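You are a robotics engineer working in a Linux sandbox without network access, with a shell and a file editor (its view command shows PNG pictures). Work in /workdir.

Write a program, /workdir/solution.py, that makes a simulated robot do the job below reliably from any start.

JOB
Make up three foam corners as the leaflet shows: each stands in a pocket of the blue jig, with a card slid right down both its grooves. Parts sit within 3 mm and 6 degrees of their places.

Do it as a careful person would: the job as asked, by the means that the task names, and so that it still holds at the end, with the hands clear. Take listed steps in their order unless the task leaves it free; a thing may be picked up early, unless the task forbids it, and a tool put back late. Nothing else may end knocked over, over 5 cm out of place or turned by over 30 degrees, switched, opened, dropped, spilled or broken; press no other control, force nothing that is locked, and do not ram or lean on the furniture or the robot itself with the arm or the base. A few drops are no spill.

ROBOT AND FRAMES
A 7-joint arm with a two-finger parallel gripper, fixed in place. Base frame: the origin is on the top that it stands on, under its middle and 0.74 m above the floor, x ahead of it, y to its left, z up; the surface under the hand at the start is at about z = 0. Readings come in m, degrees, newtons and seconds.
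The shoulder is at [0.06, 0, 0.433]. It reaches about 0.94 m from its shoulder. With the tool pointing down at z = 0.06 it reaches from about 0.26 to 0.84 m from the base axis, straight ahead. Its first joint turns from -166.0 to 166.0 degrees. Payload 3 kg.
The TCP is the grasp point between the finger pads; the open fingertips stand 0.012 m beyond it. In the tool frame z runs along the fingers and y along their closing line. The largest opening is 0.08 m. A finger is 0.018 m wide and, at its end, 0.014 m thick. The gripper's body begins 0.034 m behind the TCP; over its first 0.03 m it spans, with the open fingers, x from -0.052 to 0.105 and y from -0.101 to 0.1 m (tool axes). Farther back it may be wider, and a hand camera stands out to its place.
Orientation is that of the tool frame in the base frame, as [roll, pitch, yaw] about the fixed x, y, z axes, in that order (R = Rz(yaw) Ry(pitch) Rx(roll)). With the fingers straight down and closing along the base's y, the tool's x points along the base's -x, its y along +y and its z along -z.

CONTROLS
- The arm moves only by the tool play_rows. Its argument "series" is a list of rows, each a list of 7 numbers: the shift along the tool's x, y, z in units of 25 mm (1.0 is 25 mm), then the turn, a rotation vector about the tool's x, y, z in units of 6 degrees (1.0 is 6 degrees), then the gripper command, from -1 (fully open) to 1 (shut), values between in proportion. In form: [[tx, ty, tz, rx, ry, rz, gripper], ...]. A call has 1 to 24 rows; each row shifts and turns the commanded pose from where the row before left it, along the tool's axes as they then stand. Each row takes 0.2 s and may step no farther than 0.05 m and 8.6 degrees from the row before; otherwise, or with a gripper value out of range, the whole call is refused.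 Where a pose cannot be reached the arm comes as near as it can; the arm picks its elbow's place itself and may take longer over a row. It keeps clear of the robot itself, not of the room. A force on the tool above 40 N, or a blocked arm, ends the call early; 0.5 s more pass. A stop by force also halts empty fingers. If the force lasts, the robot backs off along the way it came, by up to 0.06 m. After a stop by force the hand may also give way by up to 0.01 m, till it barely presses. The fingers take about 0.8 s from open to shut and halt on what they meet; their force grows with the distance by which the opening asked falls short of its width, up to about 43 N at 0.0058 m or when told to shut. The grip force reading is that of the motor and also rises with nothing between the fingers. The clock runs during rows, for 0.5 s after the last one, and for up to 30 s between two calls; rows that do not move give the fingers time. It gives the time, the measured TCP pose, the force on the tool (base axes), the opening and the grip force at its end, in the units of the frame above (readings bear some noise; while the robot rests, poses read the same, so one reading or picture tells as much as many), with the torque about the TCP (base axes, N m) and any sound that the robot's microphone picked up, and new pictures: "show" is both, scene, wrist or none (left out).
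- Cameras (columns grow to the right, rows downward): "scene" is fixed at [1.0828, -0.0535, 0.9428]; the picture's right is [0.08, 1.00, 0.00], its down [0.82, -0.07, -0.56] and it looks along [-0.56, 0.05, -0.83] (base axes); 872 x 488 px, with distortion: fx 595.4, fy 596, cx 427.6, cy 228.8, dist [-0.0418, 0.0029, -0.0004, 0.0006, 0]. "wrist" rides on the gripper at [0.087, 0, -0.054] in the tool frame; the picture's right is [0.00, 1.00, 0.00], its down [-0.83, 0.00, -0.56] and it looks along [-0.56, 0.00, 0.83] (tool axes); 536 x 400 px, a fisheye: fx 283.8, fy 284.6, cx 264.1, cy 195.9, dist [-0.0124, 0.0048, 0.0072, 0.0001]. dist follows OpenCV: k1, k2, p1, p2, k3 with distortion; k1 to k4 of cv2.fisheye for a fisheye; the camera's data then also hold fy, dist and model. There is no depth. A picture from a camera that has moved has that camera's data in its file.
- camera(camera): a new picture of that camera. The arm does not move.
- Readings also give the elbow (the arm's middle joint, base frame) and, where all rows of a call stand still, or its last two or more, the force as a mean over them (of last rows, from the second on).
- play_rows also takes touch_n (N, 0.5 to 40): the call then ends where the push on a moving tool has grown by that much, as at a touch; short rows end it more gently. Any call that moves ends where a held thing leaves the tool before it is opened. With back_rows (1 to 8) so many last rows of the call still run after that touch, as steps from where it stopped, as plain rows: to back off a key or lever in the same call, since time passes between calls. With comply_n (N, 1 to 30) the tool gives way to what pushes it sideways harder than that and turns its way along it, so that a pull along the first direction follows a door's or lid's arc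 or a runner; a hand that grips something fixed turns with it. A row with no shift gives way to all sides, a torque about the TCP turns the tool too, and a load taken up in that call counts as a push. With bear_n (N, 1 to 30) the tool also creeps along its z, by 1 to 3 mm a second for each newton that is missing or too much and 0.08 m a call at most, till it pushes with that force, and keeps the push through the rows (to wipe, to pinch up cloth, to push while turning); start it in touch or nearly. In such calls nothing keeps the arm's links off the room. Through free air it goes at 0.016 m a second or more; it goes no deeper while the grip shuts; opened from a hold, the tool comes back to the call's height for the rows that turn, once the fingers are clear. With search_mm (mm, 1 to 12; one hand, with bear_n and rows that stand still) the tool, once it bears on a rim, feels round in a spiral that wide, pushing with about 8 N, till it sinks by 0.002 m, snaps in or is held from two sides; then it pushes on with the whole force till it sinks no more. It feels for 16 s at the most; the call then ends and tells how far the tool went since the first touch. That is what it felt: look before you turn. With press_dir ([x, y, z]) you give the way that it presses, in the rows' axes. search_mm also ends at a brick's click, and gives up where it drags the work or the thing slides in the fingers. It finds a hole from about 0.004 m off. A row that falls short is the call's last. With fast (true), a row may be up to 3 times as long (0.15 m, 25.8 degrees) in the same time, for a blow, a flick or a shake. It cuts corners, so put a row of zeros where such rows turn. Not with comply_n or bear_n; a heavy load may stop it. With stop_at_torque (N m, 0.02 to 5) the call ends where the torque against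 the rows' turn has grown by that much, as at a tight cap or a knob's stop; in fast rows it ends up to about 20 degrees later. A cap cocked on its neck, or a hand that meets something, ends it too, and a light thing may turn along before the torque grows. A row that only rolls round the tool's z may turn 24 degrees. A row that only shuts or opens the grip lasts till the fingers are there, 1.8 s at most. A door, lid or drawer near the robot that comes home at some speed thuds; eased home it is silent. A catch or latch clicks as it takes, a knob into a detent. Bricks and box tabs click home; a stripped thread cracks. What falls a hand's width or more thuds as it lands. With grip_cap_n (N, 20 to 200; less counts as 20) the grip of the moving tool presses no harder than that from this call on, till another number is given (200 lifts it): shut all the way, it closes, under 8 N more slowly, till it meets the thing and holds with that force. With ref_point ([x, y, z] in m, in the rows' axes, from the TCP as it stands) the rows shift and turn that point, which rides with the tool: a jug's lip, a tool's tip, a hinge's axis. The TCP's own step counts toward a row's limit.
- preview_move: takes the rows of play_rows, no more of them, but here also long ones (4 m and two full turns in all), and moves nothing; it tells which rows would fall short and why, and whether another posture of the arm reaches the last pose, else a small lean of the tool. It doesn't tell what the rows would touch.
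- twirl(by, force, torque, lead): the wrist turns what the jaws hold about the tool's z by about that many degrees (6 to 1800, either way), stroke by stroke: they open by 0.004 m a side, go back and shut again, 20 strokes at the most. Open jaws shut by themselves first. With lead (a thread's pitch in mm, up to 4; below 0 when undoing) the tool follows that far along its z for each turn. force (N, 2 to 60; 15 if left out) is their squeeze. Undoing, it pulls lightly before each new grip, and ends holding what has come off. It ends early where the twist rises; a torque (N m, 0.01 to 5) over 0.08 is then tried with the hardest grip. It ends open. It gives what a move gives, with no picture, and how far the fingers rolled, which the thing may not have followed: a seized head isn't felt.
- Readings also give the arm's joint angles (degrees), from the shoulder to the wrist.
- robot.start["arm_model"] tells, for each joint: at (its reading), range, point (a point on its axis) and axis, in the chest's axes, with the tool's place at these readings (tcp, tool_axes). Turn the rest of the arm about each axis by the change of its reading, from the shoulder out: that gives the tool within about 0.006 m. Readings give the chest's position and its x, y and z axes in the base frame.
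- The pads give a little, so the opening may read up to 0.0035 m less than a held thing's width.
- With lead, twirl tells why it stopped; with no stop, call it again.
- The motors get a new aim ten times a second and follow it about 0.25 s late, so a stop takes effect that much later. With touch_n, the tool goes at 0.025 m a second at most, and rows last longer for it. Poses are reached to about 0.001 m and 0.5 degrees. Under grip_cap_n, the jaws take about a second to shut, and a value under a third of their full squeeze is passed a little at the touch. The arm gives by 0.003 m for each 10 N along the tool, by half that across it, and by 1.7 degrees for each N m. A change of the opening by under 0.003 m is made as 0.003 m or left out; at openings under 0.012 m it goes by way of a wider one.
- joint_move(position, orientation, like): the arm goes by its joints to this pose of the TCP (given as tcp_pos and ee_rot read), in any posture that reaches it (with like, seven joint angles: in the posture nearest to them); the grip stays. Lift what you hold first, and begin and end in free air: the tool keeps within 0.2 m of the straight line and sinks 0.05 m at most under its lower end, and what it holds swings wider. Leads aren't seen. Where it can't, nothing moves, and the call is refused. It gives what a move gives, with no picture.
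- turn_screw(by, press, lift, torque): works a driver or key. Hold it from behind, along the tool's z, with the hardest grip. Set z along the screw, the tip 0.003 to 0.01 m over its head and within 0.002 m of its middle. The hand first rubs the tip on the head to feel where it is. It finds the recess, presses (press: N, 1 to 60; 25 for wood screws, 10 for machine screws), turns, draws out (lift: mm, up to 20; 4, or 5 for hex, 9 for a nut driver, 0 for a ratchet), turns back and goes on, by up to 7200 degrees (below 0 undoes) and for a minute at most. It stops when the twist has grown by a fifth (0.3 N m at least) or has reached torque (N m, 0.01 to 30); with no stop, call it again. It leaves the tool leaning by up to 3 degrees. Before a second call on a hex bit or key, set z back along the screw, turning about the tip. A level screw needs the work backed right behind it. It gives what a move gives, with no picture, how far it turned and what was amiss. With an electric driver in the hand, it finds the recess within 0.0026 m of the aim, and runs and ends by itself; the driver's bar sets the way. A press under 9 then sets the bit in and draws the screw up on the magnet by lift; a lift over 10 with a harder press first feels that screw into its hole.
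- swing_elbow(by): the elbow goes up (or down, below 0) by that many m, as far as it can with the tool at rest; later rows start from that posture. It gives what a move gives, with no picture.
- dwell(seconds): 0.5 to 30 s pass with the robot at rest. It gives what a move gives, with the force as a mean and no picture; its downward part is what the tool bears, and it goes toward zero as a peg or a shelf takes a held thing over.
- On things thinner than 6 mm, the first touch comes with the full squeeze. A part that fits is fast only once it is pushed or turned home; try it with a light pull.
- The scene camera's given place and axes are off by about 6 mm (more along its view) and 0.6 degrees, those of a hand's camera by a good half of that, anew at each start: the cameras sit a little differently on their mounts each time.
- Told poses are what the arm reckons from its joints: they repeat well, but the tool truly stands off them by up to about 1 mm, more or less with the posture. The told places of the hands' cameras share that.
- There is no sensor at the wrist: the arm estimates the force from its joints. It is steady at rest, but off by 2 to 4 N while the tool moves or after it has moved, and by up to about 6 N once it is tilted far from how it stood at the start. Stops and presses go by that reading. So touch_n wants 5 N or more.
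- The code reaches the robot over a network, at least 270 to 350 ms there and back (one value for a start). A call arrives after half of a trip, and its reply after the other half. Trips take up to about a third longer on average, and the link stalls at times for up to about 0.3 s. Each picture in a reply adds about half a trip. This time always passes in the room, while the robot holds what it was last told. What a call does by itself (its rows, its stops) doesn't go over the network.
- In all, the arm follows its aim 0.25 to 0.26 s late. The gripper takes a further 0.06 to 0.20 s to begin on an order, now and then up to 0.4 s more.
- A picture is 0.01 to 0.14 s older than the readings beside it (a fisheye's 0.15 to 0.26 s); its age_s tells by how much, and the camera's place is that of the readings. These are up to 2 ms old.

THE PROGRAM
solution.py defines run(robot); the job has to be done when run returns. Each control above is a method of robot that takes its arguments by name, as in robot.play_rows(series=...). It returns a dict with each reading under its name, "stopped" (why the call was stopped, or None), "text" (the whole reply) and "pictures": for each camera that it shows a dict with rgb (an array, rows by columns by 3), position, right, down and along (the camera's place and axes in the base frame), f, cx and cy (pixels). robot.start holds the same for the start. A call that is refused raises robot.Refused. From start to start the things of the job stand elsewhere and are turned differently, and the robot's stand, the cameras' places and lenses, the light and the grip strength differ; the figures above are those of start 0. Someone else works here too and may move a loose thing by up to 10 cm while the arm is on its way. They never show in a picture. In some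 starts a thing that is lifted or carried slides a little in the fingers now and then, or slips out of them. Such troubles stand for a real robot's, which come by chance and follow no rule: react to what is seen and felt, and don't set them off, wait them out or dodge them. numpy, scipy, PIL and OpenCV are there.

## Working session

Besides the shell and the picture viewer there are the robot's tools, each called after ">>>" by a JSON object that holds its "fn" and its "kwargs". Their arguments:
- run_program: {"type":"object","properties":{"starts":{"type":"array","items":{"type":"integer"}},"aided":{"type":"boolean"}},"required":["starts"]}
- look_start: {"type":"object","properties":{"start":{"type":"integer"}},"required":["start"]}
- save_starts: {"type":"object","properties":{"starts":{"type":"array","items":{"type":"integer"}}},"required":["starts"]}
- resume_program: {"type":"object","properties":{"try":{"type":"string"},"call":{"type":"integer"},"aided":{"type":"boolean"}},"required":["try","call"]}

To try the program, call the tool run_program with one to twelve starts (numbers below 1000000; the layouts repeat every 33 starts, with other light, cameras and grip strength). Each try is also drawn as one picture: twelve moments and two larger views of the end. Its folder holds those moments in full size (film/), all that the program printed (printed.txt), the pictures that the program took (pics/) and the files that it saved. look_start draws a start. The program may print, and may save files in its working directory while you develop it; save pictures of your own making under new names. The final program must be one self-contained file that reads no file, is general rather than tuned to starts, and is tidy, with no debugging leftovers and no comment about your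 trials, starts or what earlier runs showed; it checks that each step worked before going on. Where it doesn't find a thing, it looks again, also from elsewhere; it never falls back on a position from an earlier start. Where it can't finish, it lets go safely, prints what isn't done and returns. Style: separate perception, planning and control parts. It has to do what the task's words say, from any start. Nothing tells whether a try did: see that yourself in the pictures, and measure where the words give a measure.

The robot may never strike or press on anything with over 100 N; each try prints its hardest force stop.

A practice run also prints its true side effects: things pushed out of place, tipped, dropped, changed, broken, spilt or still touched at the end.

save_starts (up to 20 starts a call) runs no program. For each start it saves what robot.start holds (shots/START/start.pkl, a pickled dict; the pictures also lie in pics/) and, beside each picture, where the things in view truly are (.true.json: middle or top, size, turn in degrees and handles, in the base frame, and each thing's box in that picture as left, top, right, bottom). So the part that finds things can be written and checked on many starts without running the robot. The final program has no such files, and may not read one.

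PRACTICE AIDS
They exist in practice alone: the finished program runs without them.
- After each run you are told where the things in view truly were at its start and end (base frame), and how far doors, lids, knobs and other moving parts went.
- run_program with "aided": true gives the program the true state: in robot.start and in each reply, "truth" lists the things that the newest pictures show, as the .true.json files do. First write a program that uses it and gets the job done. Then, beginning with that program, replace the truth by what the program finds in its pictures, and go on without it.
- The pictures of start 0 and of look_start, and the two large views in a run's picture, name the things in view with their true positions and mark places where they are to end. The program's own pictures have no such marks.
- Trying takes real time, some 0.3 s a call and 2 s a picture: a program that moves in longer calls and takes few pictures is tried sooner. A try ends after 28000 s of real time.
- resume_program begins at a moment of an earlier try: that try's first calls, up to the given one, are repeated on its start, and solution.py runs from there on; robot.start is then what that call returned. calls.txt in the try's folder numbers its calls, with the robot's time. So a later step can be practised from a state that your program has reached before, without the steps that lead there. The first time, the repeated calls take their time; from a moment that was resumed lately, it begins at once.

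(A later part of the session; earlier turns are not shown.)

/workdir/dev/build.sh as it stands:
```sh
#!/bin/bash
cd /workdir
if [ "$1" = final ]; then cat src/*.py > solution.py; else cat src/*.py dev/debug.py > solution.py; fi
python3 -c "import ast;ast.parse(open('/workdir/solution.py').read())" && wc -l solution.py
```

>>> {"fn": "run_program", "kwargs": {"starts": [150,151,152,153,154,155,156,157,158,159,160,161]}}

```text
start 150: the program ran to its end; ended at 556 s after 271 calls; force stops 0; side effects: none; picture: runs/073_start150/film.png
truly, at the start (base frame, m): corner jig middle [0.494, -0.123, 0.015], turned -96.0 degrees; grooved foam corner middle [0.721, -0.422, 0.056], turned 137.0 degrees; kraft facing card middle [0.326, 0.09, 0.047], turned 135.0 degrees; kraft facing card middle [0.285, 0.048, 0.047], turned 135.0 degrees; grooved foam corner middle [0.636, -0.328, 0.056], turned -135.0 degrees; kraft facing card middle [0.248, 0.012, 0.047], turned 135.0 degrees; kraft facing card middle [0.264, 0.147, 0.047], turned 135.0 degrees; grooved foam corner middle [0.77, -0.29, 0.056], turned 46.0 degrees; kraft facing card middle [0.225, 0.108, 0.047], turned 135.0 degrees; kraft facing card middle [0.186, 0.069, 0.047], turned 135.0 degrees; corner leaflet middle [0.239, -0.345, 0.133], turned 147.0 degrees; corner board middle [0.723, -0.334, 0.003], turned 133.0 degrees
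truly, at the end (base frame, m): corner jig middle [0.494, -0.123, 0.015], turned -96.0 degrees; grooved foam corner middle [0.477, -0.238, 0.064], turned -96.0 degrees; kraft facing card middle [0.525, -0.027, 0.073], turned 85.0 degrees; kraft facing card middle [0.512, -0.138, 0.073], turned 84.0 degrees; grooved foam corner middle [0.502, -0.014, 0.064], turned -96.0 degrees; kraft facing card middle [0.5, -0.251, 0.073], turned 84.0 degrees; kraft facing card middle [0.494, 0.011, 0.073], turned -6.0 degrees; grooved foam corner middle [0.49, -0.126, 0.064], turned -96.0 degrees; kraft facing card middle [0.482, -0.101, 0.073], turned -6.0 degrees; kraft facing card middle [0.469, -0.214, 0.073], turned -7.0 degrees; card stand middle [0.255, 0.079, 0.012], turned 135.0 degrees
Done: three corners are made up.

start 151: the program ran to its end; ended at 584 s after 280 calls; force stops 1, the hardest at 40 N; side effects: none; picture: runs/073_start151/film.png
truly, at the start (base frame, m): corner jig middle [0.498, 0.361, 0.015], turned 50.0 degrees; grooved foam corner middle [0.858, 0.275, 0.056], turned -176.0 degrees; kraft facing card middle [0.217, 0.394, 0.047], turned 180.0 degrees; kraft facing card middle [0.217, 0.335, 0.047], turned 180.0 degrees; grooved foam corner middle [0.732, 0.277, 0.056], turned -88.0 degrees; kraft facing card middle [0.217, 0.284, 0.047], turned 180.0 degrees; kraft facing card middle [0.133, 0.39, 0.047], turned 180.0 degrees; grooved foam corner middle [0.795, 0.401, 0.056], turned 93.0 degrees; kraft facing card middle [0.133, 0.335, 0.047], turned 180.0 degrees; kraft facing card middle [0.133, 0.28, 0.047], turned 180.0 degrees; card stand middle [0.175, 0.337, 0.012], turned 180.0 degrees
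truly, at the end (base frame, m): corner jig middle [0.498, 0.361, 0.015], turned 50.0 degrees; grooved foam corner middle [0.575, 0.448, 0.064], turned 50.0 degrees; kraft facing card middle [0.419, 0.297, 0.073], turned 51.0 degrees; kraft facing card middle [0.491, 0.386, 0.073], turned 50.0 degrees; grooved foam corner middle [0.431, 0.274, 0.064], turned 50.0 degrees; kraft facing card middle [0.564, 0.471, 0.073], turned 50.0 degrees; kraft facing card middle [0.424, 0.249, 0.073], turned 140.0 degrees; grooved foam corner middle [0.503, 0.362, 0.064], turned 50.0 degrees; kraft facing card middle [0.496, 0.337, 0.073], turned 140.0 degrees; kraft facing card middle [0.569, 0.423, 0.073], turned 140.0 degrees; card stand middle [0.175, 0.337, 0.012], turned 180.0 degrees
Setback: the corner doesn't go down into its pocket.
Done: three corners are made up.

start 152: the program ran to its end; ended at 558 s after 261 calls; force stops 0; side effects: none; picture: runs/073_start152/film.png
truly, at the start (base frame, m): corner jig middle [0.448, 0.305, 0.015], turned 144.0 degrees; grooved foam corner middle [0.858, 0.225, 0.056], turned -176.0 degrees; kraft facing card middle [0.217, 0.344, 0.047], turned 180.0 degrees; kraft facing card middle [0.217, 0.285, 0.047], turned 180.0 degrees; grooved foam corner middle [0.732, 0.227, 0.056], turned -88.0 degrees; kraft facing card middle [0.217, 0.234, 0.047], turned 180.0 degrees; kraft facing card middle [0.133, 0.34, 0.047], turned 180.0 degrees; grooved foam corner middle [0.779, 0.422, 0.055], turned 50.0 degrees; kraft facing card middle [0.133, 0.285, 0.047], turned 180.0 degrees; kraft facing card middle [0.133, 0.23, 0.047], turned 180.0 degrees; card stand middle [0.175, 0.287, 0.012], turned 180.0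 degrees
truly, at the end (base frame, m): corner jig middle [0.448, 0.305, 0.015], turned 144.0 degrees; grooved foam corner middle [0.449, 0.31, 0.064], turned 144.0 degrees; kraft facing card middle [0.517, 0.23, 0.073], turned 144.0 degrees; kraft facing card middle [0.427, 0.297, 0.073], turned 144.0 degrees; grooved foam corner middle [0.539, 0.243, 0.064], turned 144.0 degrees; kraft facing card middle [0.335, 0.364, 0.073], turned 143.0 degrees; kraft facing card middle [0.564, 0.237, 0.073], turned 54.0 degrees; grooved foam corner middle [0.358, 0.377, 0.064], turned 144.0 degrees; kraft facing card middle [0.474, 0.304, 0.073], turned 54.0 degrees; kraft facing card middle [0.383, 0.371, 0.073], turned 54.0 degrees; card stand middle [0.175, 0.287, 0.012], turned -180.0 degrees
Done: three corners are made up.

start 153: the program ran to its end; ended at 539 s after 265 calls; force stops 0; side effects: none; picture: runs/073_start153/film.png
truly, at the start (base frame, m): corner jig middle [0.423, 0.37, 0.015], turned -101.0 degrees; grooved foam corner middle [0.85, 0.273, 0.055], turned 134.0 degrees; kraft facing card middle [0.167, 0.394, 0.047], turned 180.0 degrees; kraft facing card middle [0.167, 0.335, 0.047], turned 180.0 degrees; grooved foam corner middle [0.65, 0.289, 0.056], turned -88.0 degrees; kraft facing card middle [0.167, 0.284, 0.047], turned 180.0 degrees; kraft facing card middle [0.083, 0.39, 0.047], turned 180.0 degrees; grooved foam corner middle [0.695, 0.486, 0.056], turned 137.0 degrees; kraft facing card middle [0.083, 0.335, 0.047], turned 180.0 degrees; kraft facing card middle [0.083, 0.28, 0.047], turned 180.0 degrees; card stand middle [0.125, 0.337, 0.012], turned 180.0 degrees; corner leaflet middle [0.482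, 0.023, 0.133], turned 175.0 degrees
truly, at the end (base frame, m): corner jig middle [0.423, 0.37, 0.015], turned -101.0 degrees; grooved foam corner middle [0.397, 0.258, 0.064], turned -101.0 degrees; kraft facing card middle [0.462, 0.464, 0.073], turned 78.0 degrees; kraft facing card middle [0.44, 0.354, 0.073], turned 79.0 degrees; grooved foam corner middle [0.441, 0.479, 0.064], turned -101.0 degrees; kraft facing card middle [0.418, 0.243, 0.073], turned 79.0 degrees; kraft facing card middle [0.435, 0.503, 0.073], turned 169.0 degrees; grooved foam corner middle [0.419, 0.368, 0.064], turned -101.0 degrees; kraft facing card middle [0.413, 0.394, 0.073], turned 170.0 degrees; kraft facing card middle [0.391, 0.283, 0.073], turned 169.0 degrees; card stand middle [0.125, 0.337, 0.012], turned 180.0 degrees
Done: three corners are made up.

start 154: the program ran to its end; ended at 661 s after 319 calls; force stops 0; side effects: none; picture: runs/073_start154/film.png
truly, at the start (base frame, m): corner jig middle [0.433, 0.37, 0.015], turned 77.0 degrees; grooved foam corner middle [0.846, 0.331, 0.056], turned -170.0 degrees; kraft facing card middle [0.217, 0.394, 0.047], turned 180.0 degrees; kraft facing card middle [0.217, 0.335, 0.047], turned 180.0 degrees; grooved foam corner middle [0.72, 0.32, 0.056], turned -82.0 degrees; kraft facing card middle [0.217, 0.284, 0.047], turned 180.0 degrees; kraft facing card middle [0.133, 0.39, 0.047], turned 180.0 degrees; grooved foam corner middle [0.77, 0.45, 0.056], turned 99.0 degrees; kraft facing card middle [0.133, 0.335, 0.047], turned 180.0 degrees; kraft facing card middle [0.133, 0.28, 0.047], turned 180.0 degrees; card stand middle [0.175, 0.337, 0.012], turned 180.0 degrees
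truly, at the end (base frame, m): corner jig middle [0.433, 0.37, 0.015], turned 77.0 degrees; grooved foam corner middle [0.462, 0.483, 0.064], turned 77.0 degrees; kraft facing card middle [0.392, 0.278, 0.073], turned 77.0 degrees; kraft facing card middle [0.415, 0.391, 0.073], turned 77.0 degrees; grooved foam corner middle [0.413, 0.263, 0.064], turned 77.0 degrees; kraft facing card middle [0.441, 0.498, 0.073], turned 77.0 degrees; kraft facing card middle [0.418, 0.237, 0.073], turned 167.0 degrees; grooved foam corner middle [0.436, 0.374, 0.064], turned 77.0 degrees; kraft facing card middle [0.442, 0.349, 0.073], turned 168.0 degrees; kraft facing card middle [0.468, 0.457, 0.073], turned 167.0 degrees; card stand middle [0.175, 0.338, 0.012], turned 180.0 degrees
Setback: stopped in row 7: the held thing left the tool; the commanded pose is now the measured one.
Setback: the card has slid in the fingers.
Done: three corners are made up.

start 155: the program ran to its end; ended at 515 s after 255 calls; force stops 0; side effects: none; picture: runs/073_start155/film.png
truly, at the start (base frame, m): corner jig middle [0.504, 0.369, 0.015], turned -61.0 degrees; grooved foam corner middle [0.91, 0.247, 0.056], turned 82.0 degrees; kraft facing card middle [0.231, 0.394, 0.047], turned 166.0 degrees; kraft facing card middle [0.217, 0.337, 0.047], turned 166.0 degrees; grooved foam corner middle [0.721, 0.277, 0.056], turned -89.0 degrees; kraft facing card middle [0.204, 0.287, 0.047], turned 166.0 degrees; kraft facing card middle [0.148, 0.411, 0.047], turned 166.0 degrees; grooved foam corner middle [0.791, 0.458, 0.056], turned -142.0 degrees; kraft facing card middle [0.135, 0.357, 0.047], turned 166.0 degrees; kraft facing card middle [0.122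, 0.304, 0.047], turned 166.0 degrees; corner leaflet middle [0.472, 0.05, 0.133], turned 172.0 degrees
truly, at the end (base frame, m): corner jig middle [0.504, 0.369, 0.015], turned -61.0 degrees; grooved foam corner middle [0.557, 0.265, 0.064], turned -61.0 degrees; kraft facing card middle [0.474, 0.465, 0.073], turned 119.0 degrees; kraft facing card middle [0.529, 0.366, 0.073], turned 119.0 degrees; grooved foam corner middle [0.449, 0.463, 0.064], turned -61.0 degrees; kraft facing card middle [0.583, 0.268, 0.073], turned 119.0 degrees; kraft facing card middle [0.428, 0.478, 0.073], turned 28.0 degrees; grooved foam corner middle [0.503, 0.364, 0.064], turned -61.0 degrees; kraft facing card middle [0.483, 0.379, 0.073], turned 29.0 degrees; kraft facing card middle [0.536, 0.281, 0.073], turned 28.0 degrees; card stand middle [0.176, 0.349, 0.012], turned 166.0 degrees; corner leaflet middle [0.472, 0.05, 0.133], turned 172.0 degrees
Done: three corners are made up.

start 156: the program ran to its end; ended at 540 s after 263 calls; force stops 0; side effects: none; picture: runs/073_start156/film.png
truly, at the start (base frame, m): corner jig middle [0.404, 0.305, 0.015], turned 10.0 degrees; grooved foam corner middle [0.9, 0.252, 0.054], turned 137.0 degrees; kraft facing card middle [0.167, 0.394, 0.047], turned 180.0 degrees; kraft facing card middle [0.167, 0.335, 0.047], turned 180.0 degrees; grooved foam corner middle [0.665, 0.275, 0.056], turned -89.0 degrees; kraft facing card middle [0.167, 0.284, 0.047], turned 180.0 degrees; kraft facing card middle [0.083, 0.39, 0.047], turned 180.0 degrees; grooved foam corner middle [0.745, 0.463, 0.056], turned -131.0 degrees; kraft facing card middle [0.083, 0.335, 0.047], turned 180.0 degrees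; kraft facing card middle [0.083, 0.28, 0.047], turned 180.0 degrees; card stand middle [0.125, 0.337, 0.012], turned 180.0 degrees
truly, at the end (base frame, m): corner jig middle [0.404, 0.305, 0.015], turned 10.0 degrees; grooved foam corner middle [0.519, 0.322, 0.064], turned 11.0 degrees; kraft facing card middle [0.303, 0.308, 0.073], turned 10.0 degrees; kraft facing card middle [0.414, 0.327, 0.073], turned 10.0 degrees; grooved foam corner middle [0.297, 0.283, 0.064], turned 10.0 degrees; kraft facing card middle [0.525, 0.347, 0.073], turned 11.0 degrees; kraft facing card middle [0.276, 0.268, 0.073], turned 100.0 degrees; grooved foam corner middle [0.408, 0.302, 0.064], turned 10.0 degrees; kraft facing card middle [0.386, 0.287, 0.073], turned 100.0 degrees; kraft facing card middle [0.497, 0.306, 0.073], turned 101.0 degrees; card stand middle [0.125, 0.338, 0.012], turned 180.0 degrees
Done: three corners are made up.

start 157: the program ran to its end; ended at 811 s after 391 calls; force stops 0; side effects: none; picture: runs/073_start157/film.png
truly, at the start (base frame, m): corner jig middle [0.454, 0.294, 0.015], turned 73.0 degrees; grooved foam corner middle [0.858, 0.225, 0.056], turned -176.0 degrees; kraft facing card middle [0.217, 0.344, 0.047], turned 180.0 degrees; kraft facing card middle [0.217, 0.285, 0.047], turned 180.0 degrees; grooved foam corner middle [0.732, 0.227, 0.056], turned -88.0 degrees; kraft facing card middle [0.217, 0.234, 0.047], turned 180.0 degrees; kraft facing card middle [0.133, 0.34, 0.047], turned 180.0 degrees; grooved foam corner middle [0.777, 0.422, 0.056], turned 147.0 degrees; kraft facing card middle [0.133, 0.285, 0.047], turned 180.0 degrees; kraft facing card middle [0.133, 0.23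, 0.047], turned 180.0 degrees; card stand middle [0.175, 0.287, 0.012], turned 180.0 degrees; corner leaflet middle [0.453, -0.031, 0.133], turned -176.0 degrees
truly, at the end (base frame, m): corner jig middle [0.454, 0.294, 0.015], turned 73.0 degrees; grooved foam corner middle [0.458, 0.298, 0.064], turned 73.0 degrees; kraft facing card middle [0.406, 0.205, 0.073], turned 74.0 degrees; kraft facing card middle [0.438, 0.314, 0.073], turned 73.0 degrees; grooved foam corner middle [0.425, 0.189, 0.064], turned 73.0 degrees; kraft facing card middle [0.47, 0.423, 0.073], turned 73.0 degrees; kraft facing card middle [0.429, 0.163, 0.073], turned -17.0 degrees; grooved foam corner middle [0.49, 0.406, 0.064], turned 73.0 degrees; kraft facing card middle [0.461, 0.272, 0.073], turned 163.0 degrees; kraft facing card middle [0.494, 0.379, 0.073], turned 163.0 degrees; card stand middle [0.175, 0.287, 0.012], turned -180.0 degrees
Setback: the card has slid in the fingers.
Setback: the card has slid in the fingers.
Setback: stopped in row 7: the held thing left the tool; the commanded pose is now the measured one.
Setback: the card has slid in the fingers.
Done: three corners are made up.

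start 158: the program ran to its end; ended at 673 s after 309 calls; force stops 0; side effects: none; picture: runs/073_start158/film.png
truly, at the start (base frame, m): corner jig middle [0.415, 0.337, 0.015], turned -180.0 degrees; grooved foam corner middle [0.906, 0.255, 0.053], turned 20.0 degrees; kraft facing card middle [0.167, 0.397, 0.047], turned 180.0 degrees; kraft facing card middle [0.167, 0.339, 0.047], turned 180.0 degrees; grooved foam corner middle [0.681, 0.278, 0.056], turned -88.0 degrees; kraft facing card middle [0.167, 0.287, 0.047], turned 180.0 degrees; kraft facing card middle [0.083, 0.394, 0.047], turned 180.0 degrees; grooved foam corner middle [0.789, 0.475, 0.055], turned 55.0 degrees; kraft facing card middle [0.083, 0.339, 0.047], turned 180.0 degrees; kraft facing card middle [0.083, 0.284, 0.047], turned 180.0 degrees; card stand middle [0.125, 0.34, 0.012], turned 180.0 degrees
truly, at the end (base frame, m): corner jig middle [0.415, 0.337, 0.015], turned 180.0 degrees; grooved foam corner middle [0.299, 0.341, 0.064], turned 180.0 degrees; kraft facing card middle [0.515, 0.317, 0.073], turned 1.0 degrees; kraft facing card middle [0.402, 0.318, 0.073], turned 0.0 degrees; grooved foam corner middle [0.525, 0.341, 0.064], turned -180.0 degrees; kraft facing card middle [0.289, 0.317, 0.073], turned -180.0 degrees; kraft facing card middle [0.549, 0.353, 0.073], turned 90.0 degrees; grooved foam corner middle [0.412, 0.341, 0.064], turned 180.0 degrees; kraft facing card middle [0.436, 0.352, 0.073], turned 90.0 degrees; kraft facing card middle [0.323, 0.353, 0.073], turned 90.0 degrees; card stand middle [0.125, 0.341, 0.012], turned 180.0 degrees
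Setback: the fingers hold nothing.
Done: three corners are made up.

start 159: the program ran to its end; ended at 599 s after 298 calls; force stops 0; side effects: none; picture: runs/073_start159/film.png
truly, at the start (base frame, m): corner jig middle [0.407, 0.32, 0.015], turned -155.0 degrees; grooved foam corner middle [0.879, 0.229, 0.055], turned -100.0 degrees; kraft facing card middle [0.167, 0.344, 0.047], turned 180.0 degrees; kraft facing card middle [0.167, 0.285, 0.047], turned 180.0 degrees; grooved foam corner middle [0.674, 0.251, 0.056], turned -88.0 degrees; kraft facing card middle [0.167, 0.234, 0.047], turned 180.0 degrees; kraft facing card middle [0.083, 0.34, 0.047], turned 180.0 degrees; grooved foam corner middle [0.738, 0.375, 0.056], turned 93.0 degrees; kraft facing card middle [0.083, 0.285, 0.047], turned 180.0 degrees; kraft facing card middle [0.083, 0.23, 0.047], turned 180.0 degrees; corner leaflet middle [0.402, -0.048, 0.133], turned -177.0 degrees; corner board middle [0.738, 0.311, 0.003], turned 180.0 degrees
truly, at the end (base frame, m): corner jig middle [0.407, 0.32, 0.015], turned -155.0 degrees; grooved foam corner middle [0.3, 0.274, 0.064], turned -155.0 degrees; kraft facing card middle [0.506, 0.344, 0.073], turned 24.0 degrees; kraft facing card middle [0.403, 0.297, 0.073], turned 25.0 degrees; grooved foam corner middle [0.506, 0.37, 0.064], turned -156.0 degrees; kraft facing card middle [0.3, 0.248, 0.073], turned 25.0 degrees; kraft facing card middle [0.523, 0.389, 0.073], turned 115.0 degrees; grooved foam corner middle [0.403, 0.323, 0.064], turned -155.0 degrees; kraft facing card middle [0.42, 0.342, 0.073], turned 115.0 degrees; kraft facing card middle [0.317, 0.293, 0.073], turned 115.0 degrees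; card stand middle [0.126, 0.287, 0.012], turned -180.0 degrees
Done: three corners are made up.

start 160: the program ran to its end; ended at 583 s after 284 calls; force stops 1, the hardest at 40 N; side effects: none; picture: runs/073_start160/film.png
truly, at the start (base frame, m): corner jig middle [0.465, 0.337, 0.015], turned -180.0 degrees; grooved foam corner middle [0.858, 0.275, 0.056], turned -176.0 degrees; kraft facing card middle [0.217, 0.394, 0.047], turned 180.0 degrees; kraft facing card middle [0.217, 0.335, 0.047], turned 180.0 degrees; grooved foam corner middle [0.732, 0.277, 0.056], turned -88.0 degrees; kraft facing card middle [0.217, 0.284, 0.047], turned 180.0 degrees; kraft facing card middle [0.133, 0.39, 0.047], turned 180.0 degrees; grooved foam corner middle [0.77, 0.458, 0.057], turned -62.0 degrees; kraft facing card middle [0.133, 0.335, 0.047], turned 180.0 degrees; kraft facing card middle [0.133, 0.28, 0.047], turned 180.0 degrees; corner leaflet middle [0.44, 0.05, 0.133], turned 176.0 degrees; card stand middle [0.175, 0.337, 0.012], turned 180.0 degrees
truly, at the end (base frame, m): corner jig middle [0.465, 0.337, 0.015], turned 180.0 degrees; grooved foam corner middle [0.348, 0.341, 0.064], turned 180.0 degrees; kraft facing card middle [0.564, 0.317, 0.073], turned 0.0 degrees; kraft facing card middle [0.451, 0.317, 0.073], turned 0.0 degrees; grooved foam corner middle [0.574, 0.34, 0.064], turned -180.0 degrees; kraft facing card middle [0.338, 0.317, 0.073], turned -180.0 degrees; kraft facing card middle [0.598, 0.351, 0.073], turned 89.0 degrees; grooved foam corner middle [0.462, 0.341, 0.064], turned 180.0 degrees; kraft facing card middle [0.485, 0.351, 0.073], turned 90.0 degrees; kraft facing card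 middle [0.372, 0.351, 0.073], turned 89.0 degrees; card stand middle [0.174, 0.337, 0.012], turned 180.0 degrees; corner leaflet middle [0.44, 0.05, 0.133], turned 176.0 degrees
Done: three corners are made up.

start 161: the program ran to its end; ended at 541 s after 264 calls; force stops 0; side effects: none; picture: runs/073_start161/film.png
truly, at the start (base frame, m): corner jig middle [0.418, 0.313, 0.015], turned -159.0 degrees; grooved foam corner middle [0.808, 0.275, 0.056], turned -176.0 degrees; kraft facing card middle [0.172, 0.393, 0.047], turned 179.0 degrees; kraft facing card middle [0.171, 0.335, 0.047], turned 179.0 degrees; grooved foam corner middle [0.682, 0.277, 0.056], turned -88.0 degrees; kraft facing card middle [0.17, 0.283, 0.047], turned 179.0 degrees; kraft facing card middle [0.088, 0.391, 0.047], turned 179.0 degrees; grooved foam corner middle [0.745, 0.401, 0.056], turned 93.0 degrees; kraft facing card middle [0.087, 0.336, 0.047], turned 179.0 degrees; kraft facing card middle [0.086, 0.281, 0.047], turned 179.0 degrees; card stand middle [0.129, 0.337, 0.012], turned 179.0 degrees
truly, at the end (base frame, m): corner jig middle [0.418, 0.313, 0.015], turned -159.0 degrees; grooved foam corner middle [0.309, 0.275, 0.064], turned -159.0 degrees; kraft facing card middle [0.519, 0.332, 0.073], turned 21.0 degrees; kraft facing card middle [0.413, 0.29, 0.073], turned 21.0 degrees; grooved foam corner middle [0.52, 0.357, 0.064], turned -159.0 degrees; kraft facing card middle [0.308, 0.249, 0.073], turned 21.0 degrees; kraft facing card middle [0.537, 0.376, 0.073], turned 111.0 degrees; grooved foam corner middle [0.414, 0.316, 0.064], turned -159.0 degrees; kraft facing card middle [0.432, 0.334, 0.073], turned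 111.0 degrees; kraft facing card middle [0.328, 0.293, 0.073], turned 111.0 degrees; card stand middle [0.129, 0.337, 0.012], turned 179.0 degrees; corner leaflet middle [0.396, 0.035, 0.133], turned 172.0 degrees
Done: three corners are made up.
```

```bash
cd /workdir; cat dev/measure.py; head -3 tmp/ends67.txt | cut -c1-400; ls runs/073_start151; grep -n -i -E "stop|force" runs/073_start151/calls.txt | head; grep -n -i -E "stop|force" runs/073_start160/calls.txt | head; head -5 runs/073_start160/calls.txt
```

```text
exec(open('/workdir/dev/lib.py').read())
# each line: start | jig x y yaw | foams (x y z yaw)x3 | cards (x y z yaw)x6, in mm
for line in open(sys.argv[1]):
    if not line.strip(): continue
    st, jig, foams, cards = line.split('|')
    jx, jy, jyaw = map(float, jig.split())
    F = np.array(foams.split(), float).reshape(-1, 4); C = np.array(cards.split(), float).reshape(-1, 4)
    best = None
    for dy in np.arange(-0.5, 0.51, 0.1):   # the jig's turn is told to a degree
        J = level_pose(jx * MM, jy * MM, 0, jyaw + dy); fe, ce, fa, ca, rel = [], [], [], [], []
        for P in POCKETS:
            want = transform(J @ P, FOAM.middle) / MM; f = F[np.linalg.norm(F[:, :3] - want, axis=1).argmin()]
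            fe.append(np.linalg.norm(f[:3] - want)); fa.append(abs((f[3] - jyaw + 180) % 360 - 180))
            for G in GROOVES:
                want = transform(J @ P @ G, CARD.middle) / MM; c = C[np.linalg.norm(C[:, :3] - want, axis=1).argmin()]
                ce.append(np.linalg.norm(c[:3] - want)); ca.append(abs((c[3] - yaw_of(J @ P @ G) + 90) % 180 - 90))
                rel.append(np.linalg.norm(c[:3] - transform(level_pose(f[0] * MM, f[1] * MM, 0.014, f[3]) @ G, CARD.middle) / MM))
        s = np.sum(np.square(fe + ce))
        if best is None or s < best[0]: best = (s, max(fe), max(fa), max(ce), max(ca), max(rel))
    print(st, 'foam %.1f mm %.0f deg; card (jig frame) %.1f mm %.0f deg; card (foam frame) %.1f mm' % best[1:], len(F), len(C))
137|464 358 157|462 362 64 157 565 319 64 157 357 406 64 158|547 301 73 158 444 345 73 157 339 388 73 157 592 320 73 67 488 363 73 67 383 407 73 67
138|413 301 -105|378 190 64 -105 439 409 64 -106 408 300 64 -105|459 392 73 74 428 284 73 75 398 174 73 75 435 434 73 164 404 325 73 165 374 217 73 165
139|465 337 -180|462 341 64 -180 575 340 64 180 349 341 64 180|564 316 73 -1 451 317 73 0 339 318 73 180 598 351 73 91 486 353 73 89 373 353 73 89
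calls.txt
film
film.png
pics
printed.txt
solution.py
1 0.9 s play_rows
2 5.9 s play_rows
3 6.9 s play_rows
4 11.5 s play_rows
5 12.5 s play_rows
```

```bash
cd /workdir; cat > tmp/ends73.txt <<'EOF'
150|494 -123 -96|477 -238 64 -96 502 -14 64 -96 490 -126 64 -96|525 -27 73 85 512 -138 73 84 500 -251 73 84 494 11 73 -6 482 -101 73 -6 469 -214 73 -7
151|498 361 50|575 448 64 50 431 274 64 50 503 362 64 50|419 297 73 51 491 386 73 50 564 471 73 50 424 249 73 140 496 337 73 140 569 423 73 140
152|448 305 144|449 310 64 144 539 243 64 144 358 377 64 144|517 230 73 144 427 297 73 144 335 364 73 143 564 237 73 54 474 304 73 54 383 371 73 54
153|423 370 -101|397 258 64 -101 441 479 64 -101 419 368 64 -101|462 464 73 78 440 354 73 79 418 243 73 79 435 503 73 169 413 394 73 170 391 283 73 169
154|433 370 77|462 483 64 77 413 263 64 77 436 374 64 77|392 278 73 77 415 391 73 77 441 498 73 77 418 237 73 167 442 349 73 168 468 457 73 167
155|504 369 -61|557 265 64 -61 449 463 64 -61 503 364 64 -61|474 465 73 119 529 366 73 119 583 268 73 119 428 478 73 28 483 379 73 29 536 281 73 28
156|404 305 10|519 322 64 11 297 283 64 10 408 302 64 10|303 308 73 10 414 327 73 10 525 347 73 11 276 268 73 100 386 287 73 100 497 306 73 101
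157|454 294 73|458 298 64 73 425 189 64 73 490 406 64 73|406 205 73 74 438 314 73 73 470 423 73 73 429 163 73 -17 461 272 73 163 494 379 73 163
158|415 337 180|299 341 64 180 525 341 64 -180 412 341 64 180|515 317 73 1 402 318 73 0 289 317 73 -180 549 353 73 90 436 352 73 90 323 353 73 90
159|407 320 -155|300 274 64 -155 506 370 64 -156 403 323 64 -155|506 344 73 24 403 297 73 25 300 248 73 25 523 389 73 115 420 342 73 115 317 293 73 115
160|465 337 180|348 341 64 180 574 340 64 -180 462 341 64 180|564 317 73 0 451 317 73 0 338 317 73 -180 598 351 73 89 485 351 73 90 372 351 73 89
161|418 313 -159|309 275 64 -159 520 357 64 -159 414 316 64 -159|519 332 73 21 413 290 73 21 308 249 73 21 537 376 73 111 432 334 73 111 328 293 73 111
EOF
python3 dev/measure.py tmp/ends73.txt; dev/build.sh
```

```text
150 foam 1.2 mm 0 deg; card (jig frame) 2.2 mm 1 deg; card (foam frame) 2.4 mm 3 6
151 foam 0.9 mm 0 deg; card (jig frame) 1.9 mm 1 deg; card (foam frame) 2.5 mm 3 6
152 foam 1.8 mm 0 deg; card (jig frame) 3.0 mm 0 deg; card (foam frame) 2.4 mm 3 6
153 foam 1.4 mm 0 deg; card (jig frame) 2.7 mm 1 deg; card (foam frame) 2.4 mm 3 6
154 foam 1.8 mm 0 deg; card (jig frame) 3.0 mm 1 deg; card (foam frame) 2.4 mm 3 6
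155 foam 1.0 mm 0 deg; card (jig frame) 1.9 mm 1 deg; card (foam frame) 2.6 mm 3 6
156 foam 0.7 mm 1 deg; card (jig frame) 2.0 mm 1 deg; card (foam frame) 2.1 mm 3 6
157 foam 1.9 mm 0 deg; card (jig frame) 2.1 mm 1 deg; card (foam frame) 2.8 mm 3 6
158 foam 1.1 mm 0 deg; card (jig frame) 2.2 mm 1 deg; card (foam frame) 2.4 mm 3 6
159 foam 1.5 mm 1 deg; card (jig frame) 2.4 mm 1 deg; card (foam frame) 2.1 mm 3 6
160 foam 1.1 mm 0 deg; card (jig frame) 1.3 mm 1 deg; card (foam frame) 2.4 mm 3 6
161 foam 1.7 mm 0 deg; card (jig frame) 3.0 mm 0 deg; card (foam frame) 2.6 mm 3 6
3138 solution.py
```

>>> {"fn": "run_program", "kwargs": {"starts": [151,160,149], "aided": true}}

```text
start 151: the program ran to its end; ended at 526 s after 251 calls; force stops 0; side effects: none; picture: runs/074_start151/film.png
truly, at the start (base frame, m): corner jig middle [0.498, 0.361, 0.015], turned 50.0 degrees; grooved foam corner middle [0.858, 0.275, 0.056], turned -176.0 degrees; kraft facing card middle [0.217, 0.394, 0.047], turned 180.0 degrees; kraft facing card middle [0.217, 0.335, 0.047], turned 180.0 degrees; grooved foam corner middle [0.732, 0.277, 0.056], turned -88.0 degrees; kraft facing card middle [0.217, 0.284, 0.047], turned 180.0 degrees; kraft facing card middle [0.133, 0.39, 0.047], turned 180.0 degrees; grooved foam corner middle [0.795, 0.401, 0.056], turned 93.0 degrees; kraft facing card middle [0.133, 0.335, 0.047], turned 180.0 degrees; kraft facing card middle [0.133, 0.28, 0.047], turned 180.0 degrees; card stand middle [0.175, 0.337, 0.012], turned 180.0 degrees
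truly, at the end (base frame, m): corner jig middle [0.498, 0.361, 0.015], turned 50.0 degrees; grooved foam corner middle [0.575, 0.447, 0.064], turned 50.0 degrees; kraft facing card middle [0.419, 0.298, 0.073], turned 50.0 degrees; kraft facing card middle [0.492, 0.386, 0.073], turned 51.0 degrees; grooved foam corner middle [0.431, 0.275, 0.064], turned 50.0 degrees; kraft facing card middle [0.564, 0.471, 0.073], turned 50.0 degrees; kraft facing card middle [0.425, 0.249, 0.073], turned 140.0 degrees; grooved foam corner middle [0.503, 0.363, 0.064], turned 50.0 degrees; kraft facing card middle [0.496, 0.338, 0.073], turned 141.0 degrees; kraft facing card middle [0.569, 0.422, 0.073], turned 141.0 degrees; card stand middle [0.175, 0.336, 0.012], turned 180.0 degrees
251 Done: three corners are made up.

start 160: the program ran to its end; ended at 586 s after 283 calls; force stops 0; side effects: none; picture: runs/074_start160/film.png
truly, at the start (base frame, m): corner jig middle [0.465, 0.337, 0.015], turned -180.0 degrees; grooved foam corner middle [0.858, 0.275, 0.056], turned -176.0 degrees; kraft facing card middle [0.217, 0.394, 0.047], turned 180.0 degrees; kraft facing card middle [0.217, 0.335, 0.047], turned 180.0 degrees; grooved foam corner middle [0.732, 0.277, 0.056], turned -88.0 degrees; kraft facing card middle [0.217, 0.284, 0.047], turned 180.0 degrees; kraft facing card middle [0.133, 0.39, 0.047], turned 180.0 degrees; grooved foam corner middle [0.77, 0.458, 0.057], turned -62.0 degrees; kraft facing card middle [0.133, 0.335, 0.047], turned 180.0 degrees; kraft facing card middle [0.133, 0.28, 0.047], turned 180.0 degrees; corner leaflet middle [0.44, 0.05, 0.133], turned 176.0 degrees; card stand middle [0.175, 0.337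, 0.012], turned 180.0 degrees
truly, at the end (base frame, m): corner jig middle [0.465, 0.337, 0.015], turned 180.0 degrees; grooved foam corner middle [0.348, 0.34, 0.064], turned 180.0 degrees; kraft facing card middle [0.564, 0.317, 0.073], turned 0.0 degrees; kraft facing card middle [0.45, 0.316, 0.073], turned 0.0 degrees; grooved foam corner middle [0.575, 0.341, 0.064], turned -180.0 degrees; kraft facing card middle [0.336, 0.317, 0.073], turned 180.0 degrees; kraft facing card middle [0.599, 0.352, 0.073], turned 90.0 degrees; grooved foam corner middle [0.46, 0.339, 0.064], turned 180.0 degrees; kraft facing card middle [0.484, 0.35, 0.073], turned 90.0 degrees; kraft facing card middle [0.372, 0.351, 0.073], turned 90.0 degrees; card stand middle [0.174, 0.338, 0.012], turned 180.0 degrees; corner leaflet middle [0.44, 0.05, 0.133], turned 176.0 degrees
283 Done: three corners are made up.

start 149: the program ran to its end; ended at 701 s after 318 calls; force stops 0; side effects: none; picture: runs/074_start149/film.png
truly, at the start (base frame, m): corner jig middle [0.465, 0.337, 0.015], turned -180.0 degrees; grooved foam corner middle [0.88, 0.249, 0.056], turned -111.0 degrees; kraft facing card middle [0.217, 0.394, 0.047], turned 180.0 degrees; kraft facing card middle [0.217, 0.335, 0.047], turned 180.0 degrees; grooved foam corner middle [0.732, 0.277, 0.056], turned -88.0 degrees; kraft facing card middle [0.217, 0.284, 0.047], turned 180.0 degrees; kraft facing card middle [0.133, 0.39, 0.047], turned 180.0 degrees; grooved foam corner middle [0.778, 0.466, 0.056], turned -48.0 degrees; kraft facing card middle [0.133, 0.335, 0.047], turned 180.0 degrees; kraft facing card middle [0.133, 0.28, 0.047], turned 180.0 degrees; corner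 leaflet middle [0.532, 0.017, 0.133], turned 165.0 degrees
truly, at the end (base frame, m): corner jig middle [0.465, 0.337, 0.015], turned 180.0 degrees; grooved foam corner middle [0.348, 0.34, 0.064], turned 180.0 degrees; kraft facing card middle [0.563, 0.316, 0.073], turned -1.0 degrees; kraft facing card middle [0.451, 0.317, 0.073], turned 0.0 degrees; grooved foam corner middle [0.574, 0.34, 0.064], turned 180.0 degrees; kraft facing card middle [0.337, 0.316, 0.073], turned -180.0 degrees; kraft facing card middle [0.598, 0.351, 0.073], turned 89.0 degrees; grooved foam corner middle [0.461, 0.34, 0.064], turned 180.0 degrees; kraft facing card middle [0.484, 0.352, 0.073], turned 90.0 degrees; kraft facing card middle [0.371, 0.351, 0.073], turned 91.0 degrees; card stand middle [0.176, 0.335, 0.012], turned 180.0 degrees
22 Setback: the corner isn't where it was.
30 Done foam v3/11 0.85 [735. 368.  55.] t1 n90 [([778, 466, 56], 5)]
107 Done foam v3/28 0.86 [780. 465.  54.] t5 n87 
210 Setback DROP foam [739. 368. 141.]
210 Setback: stopped in row 7: the held thing left the tool; the commanded pose is now the measured one.
220 Done foam v3/54 0.82 [732. 319.  56.] t0 n90 []
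318 Done: three corners are made up.
```

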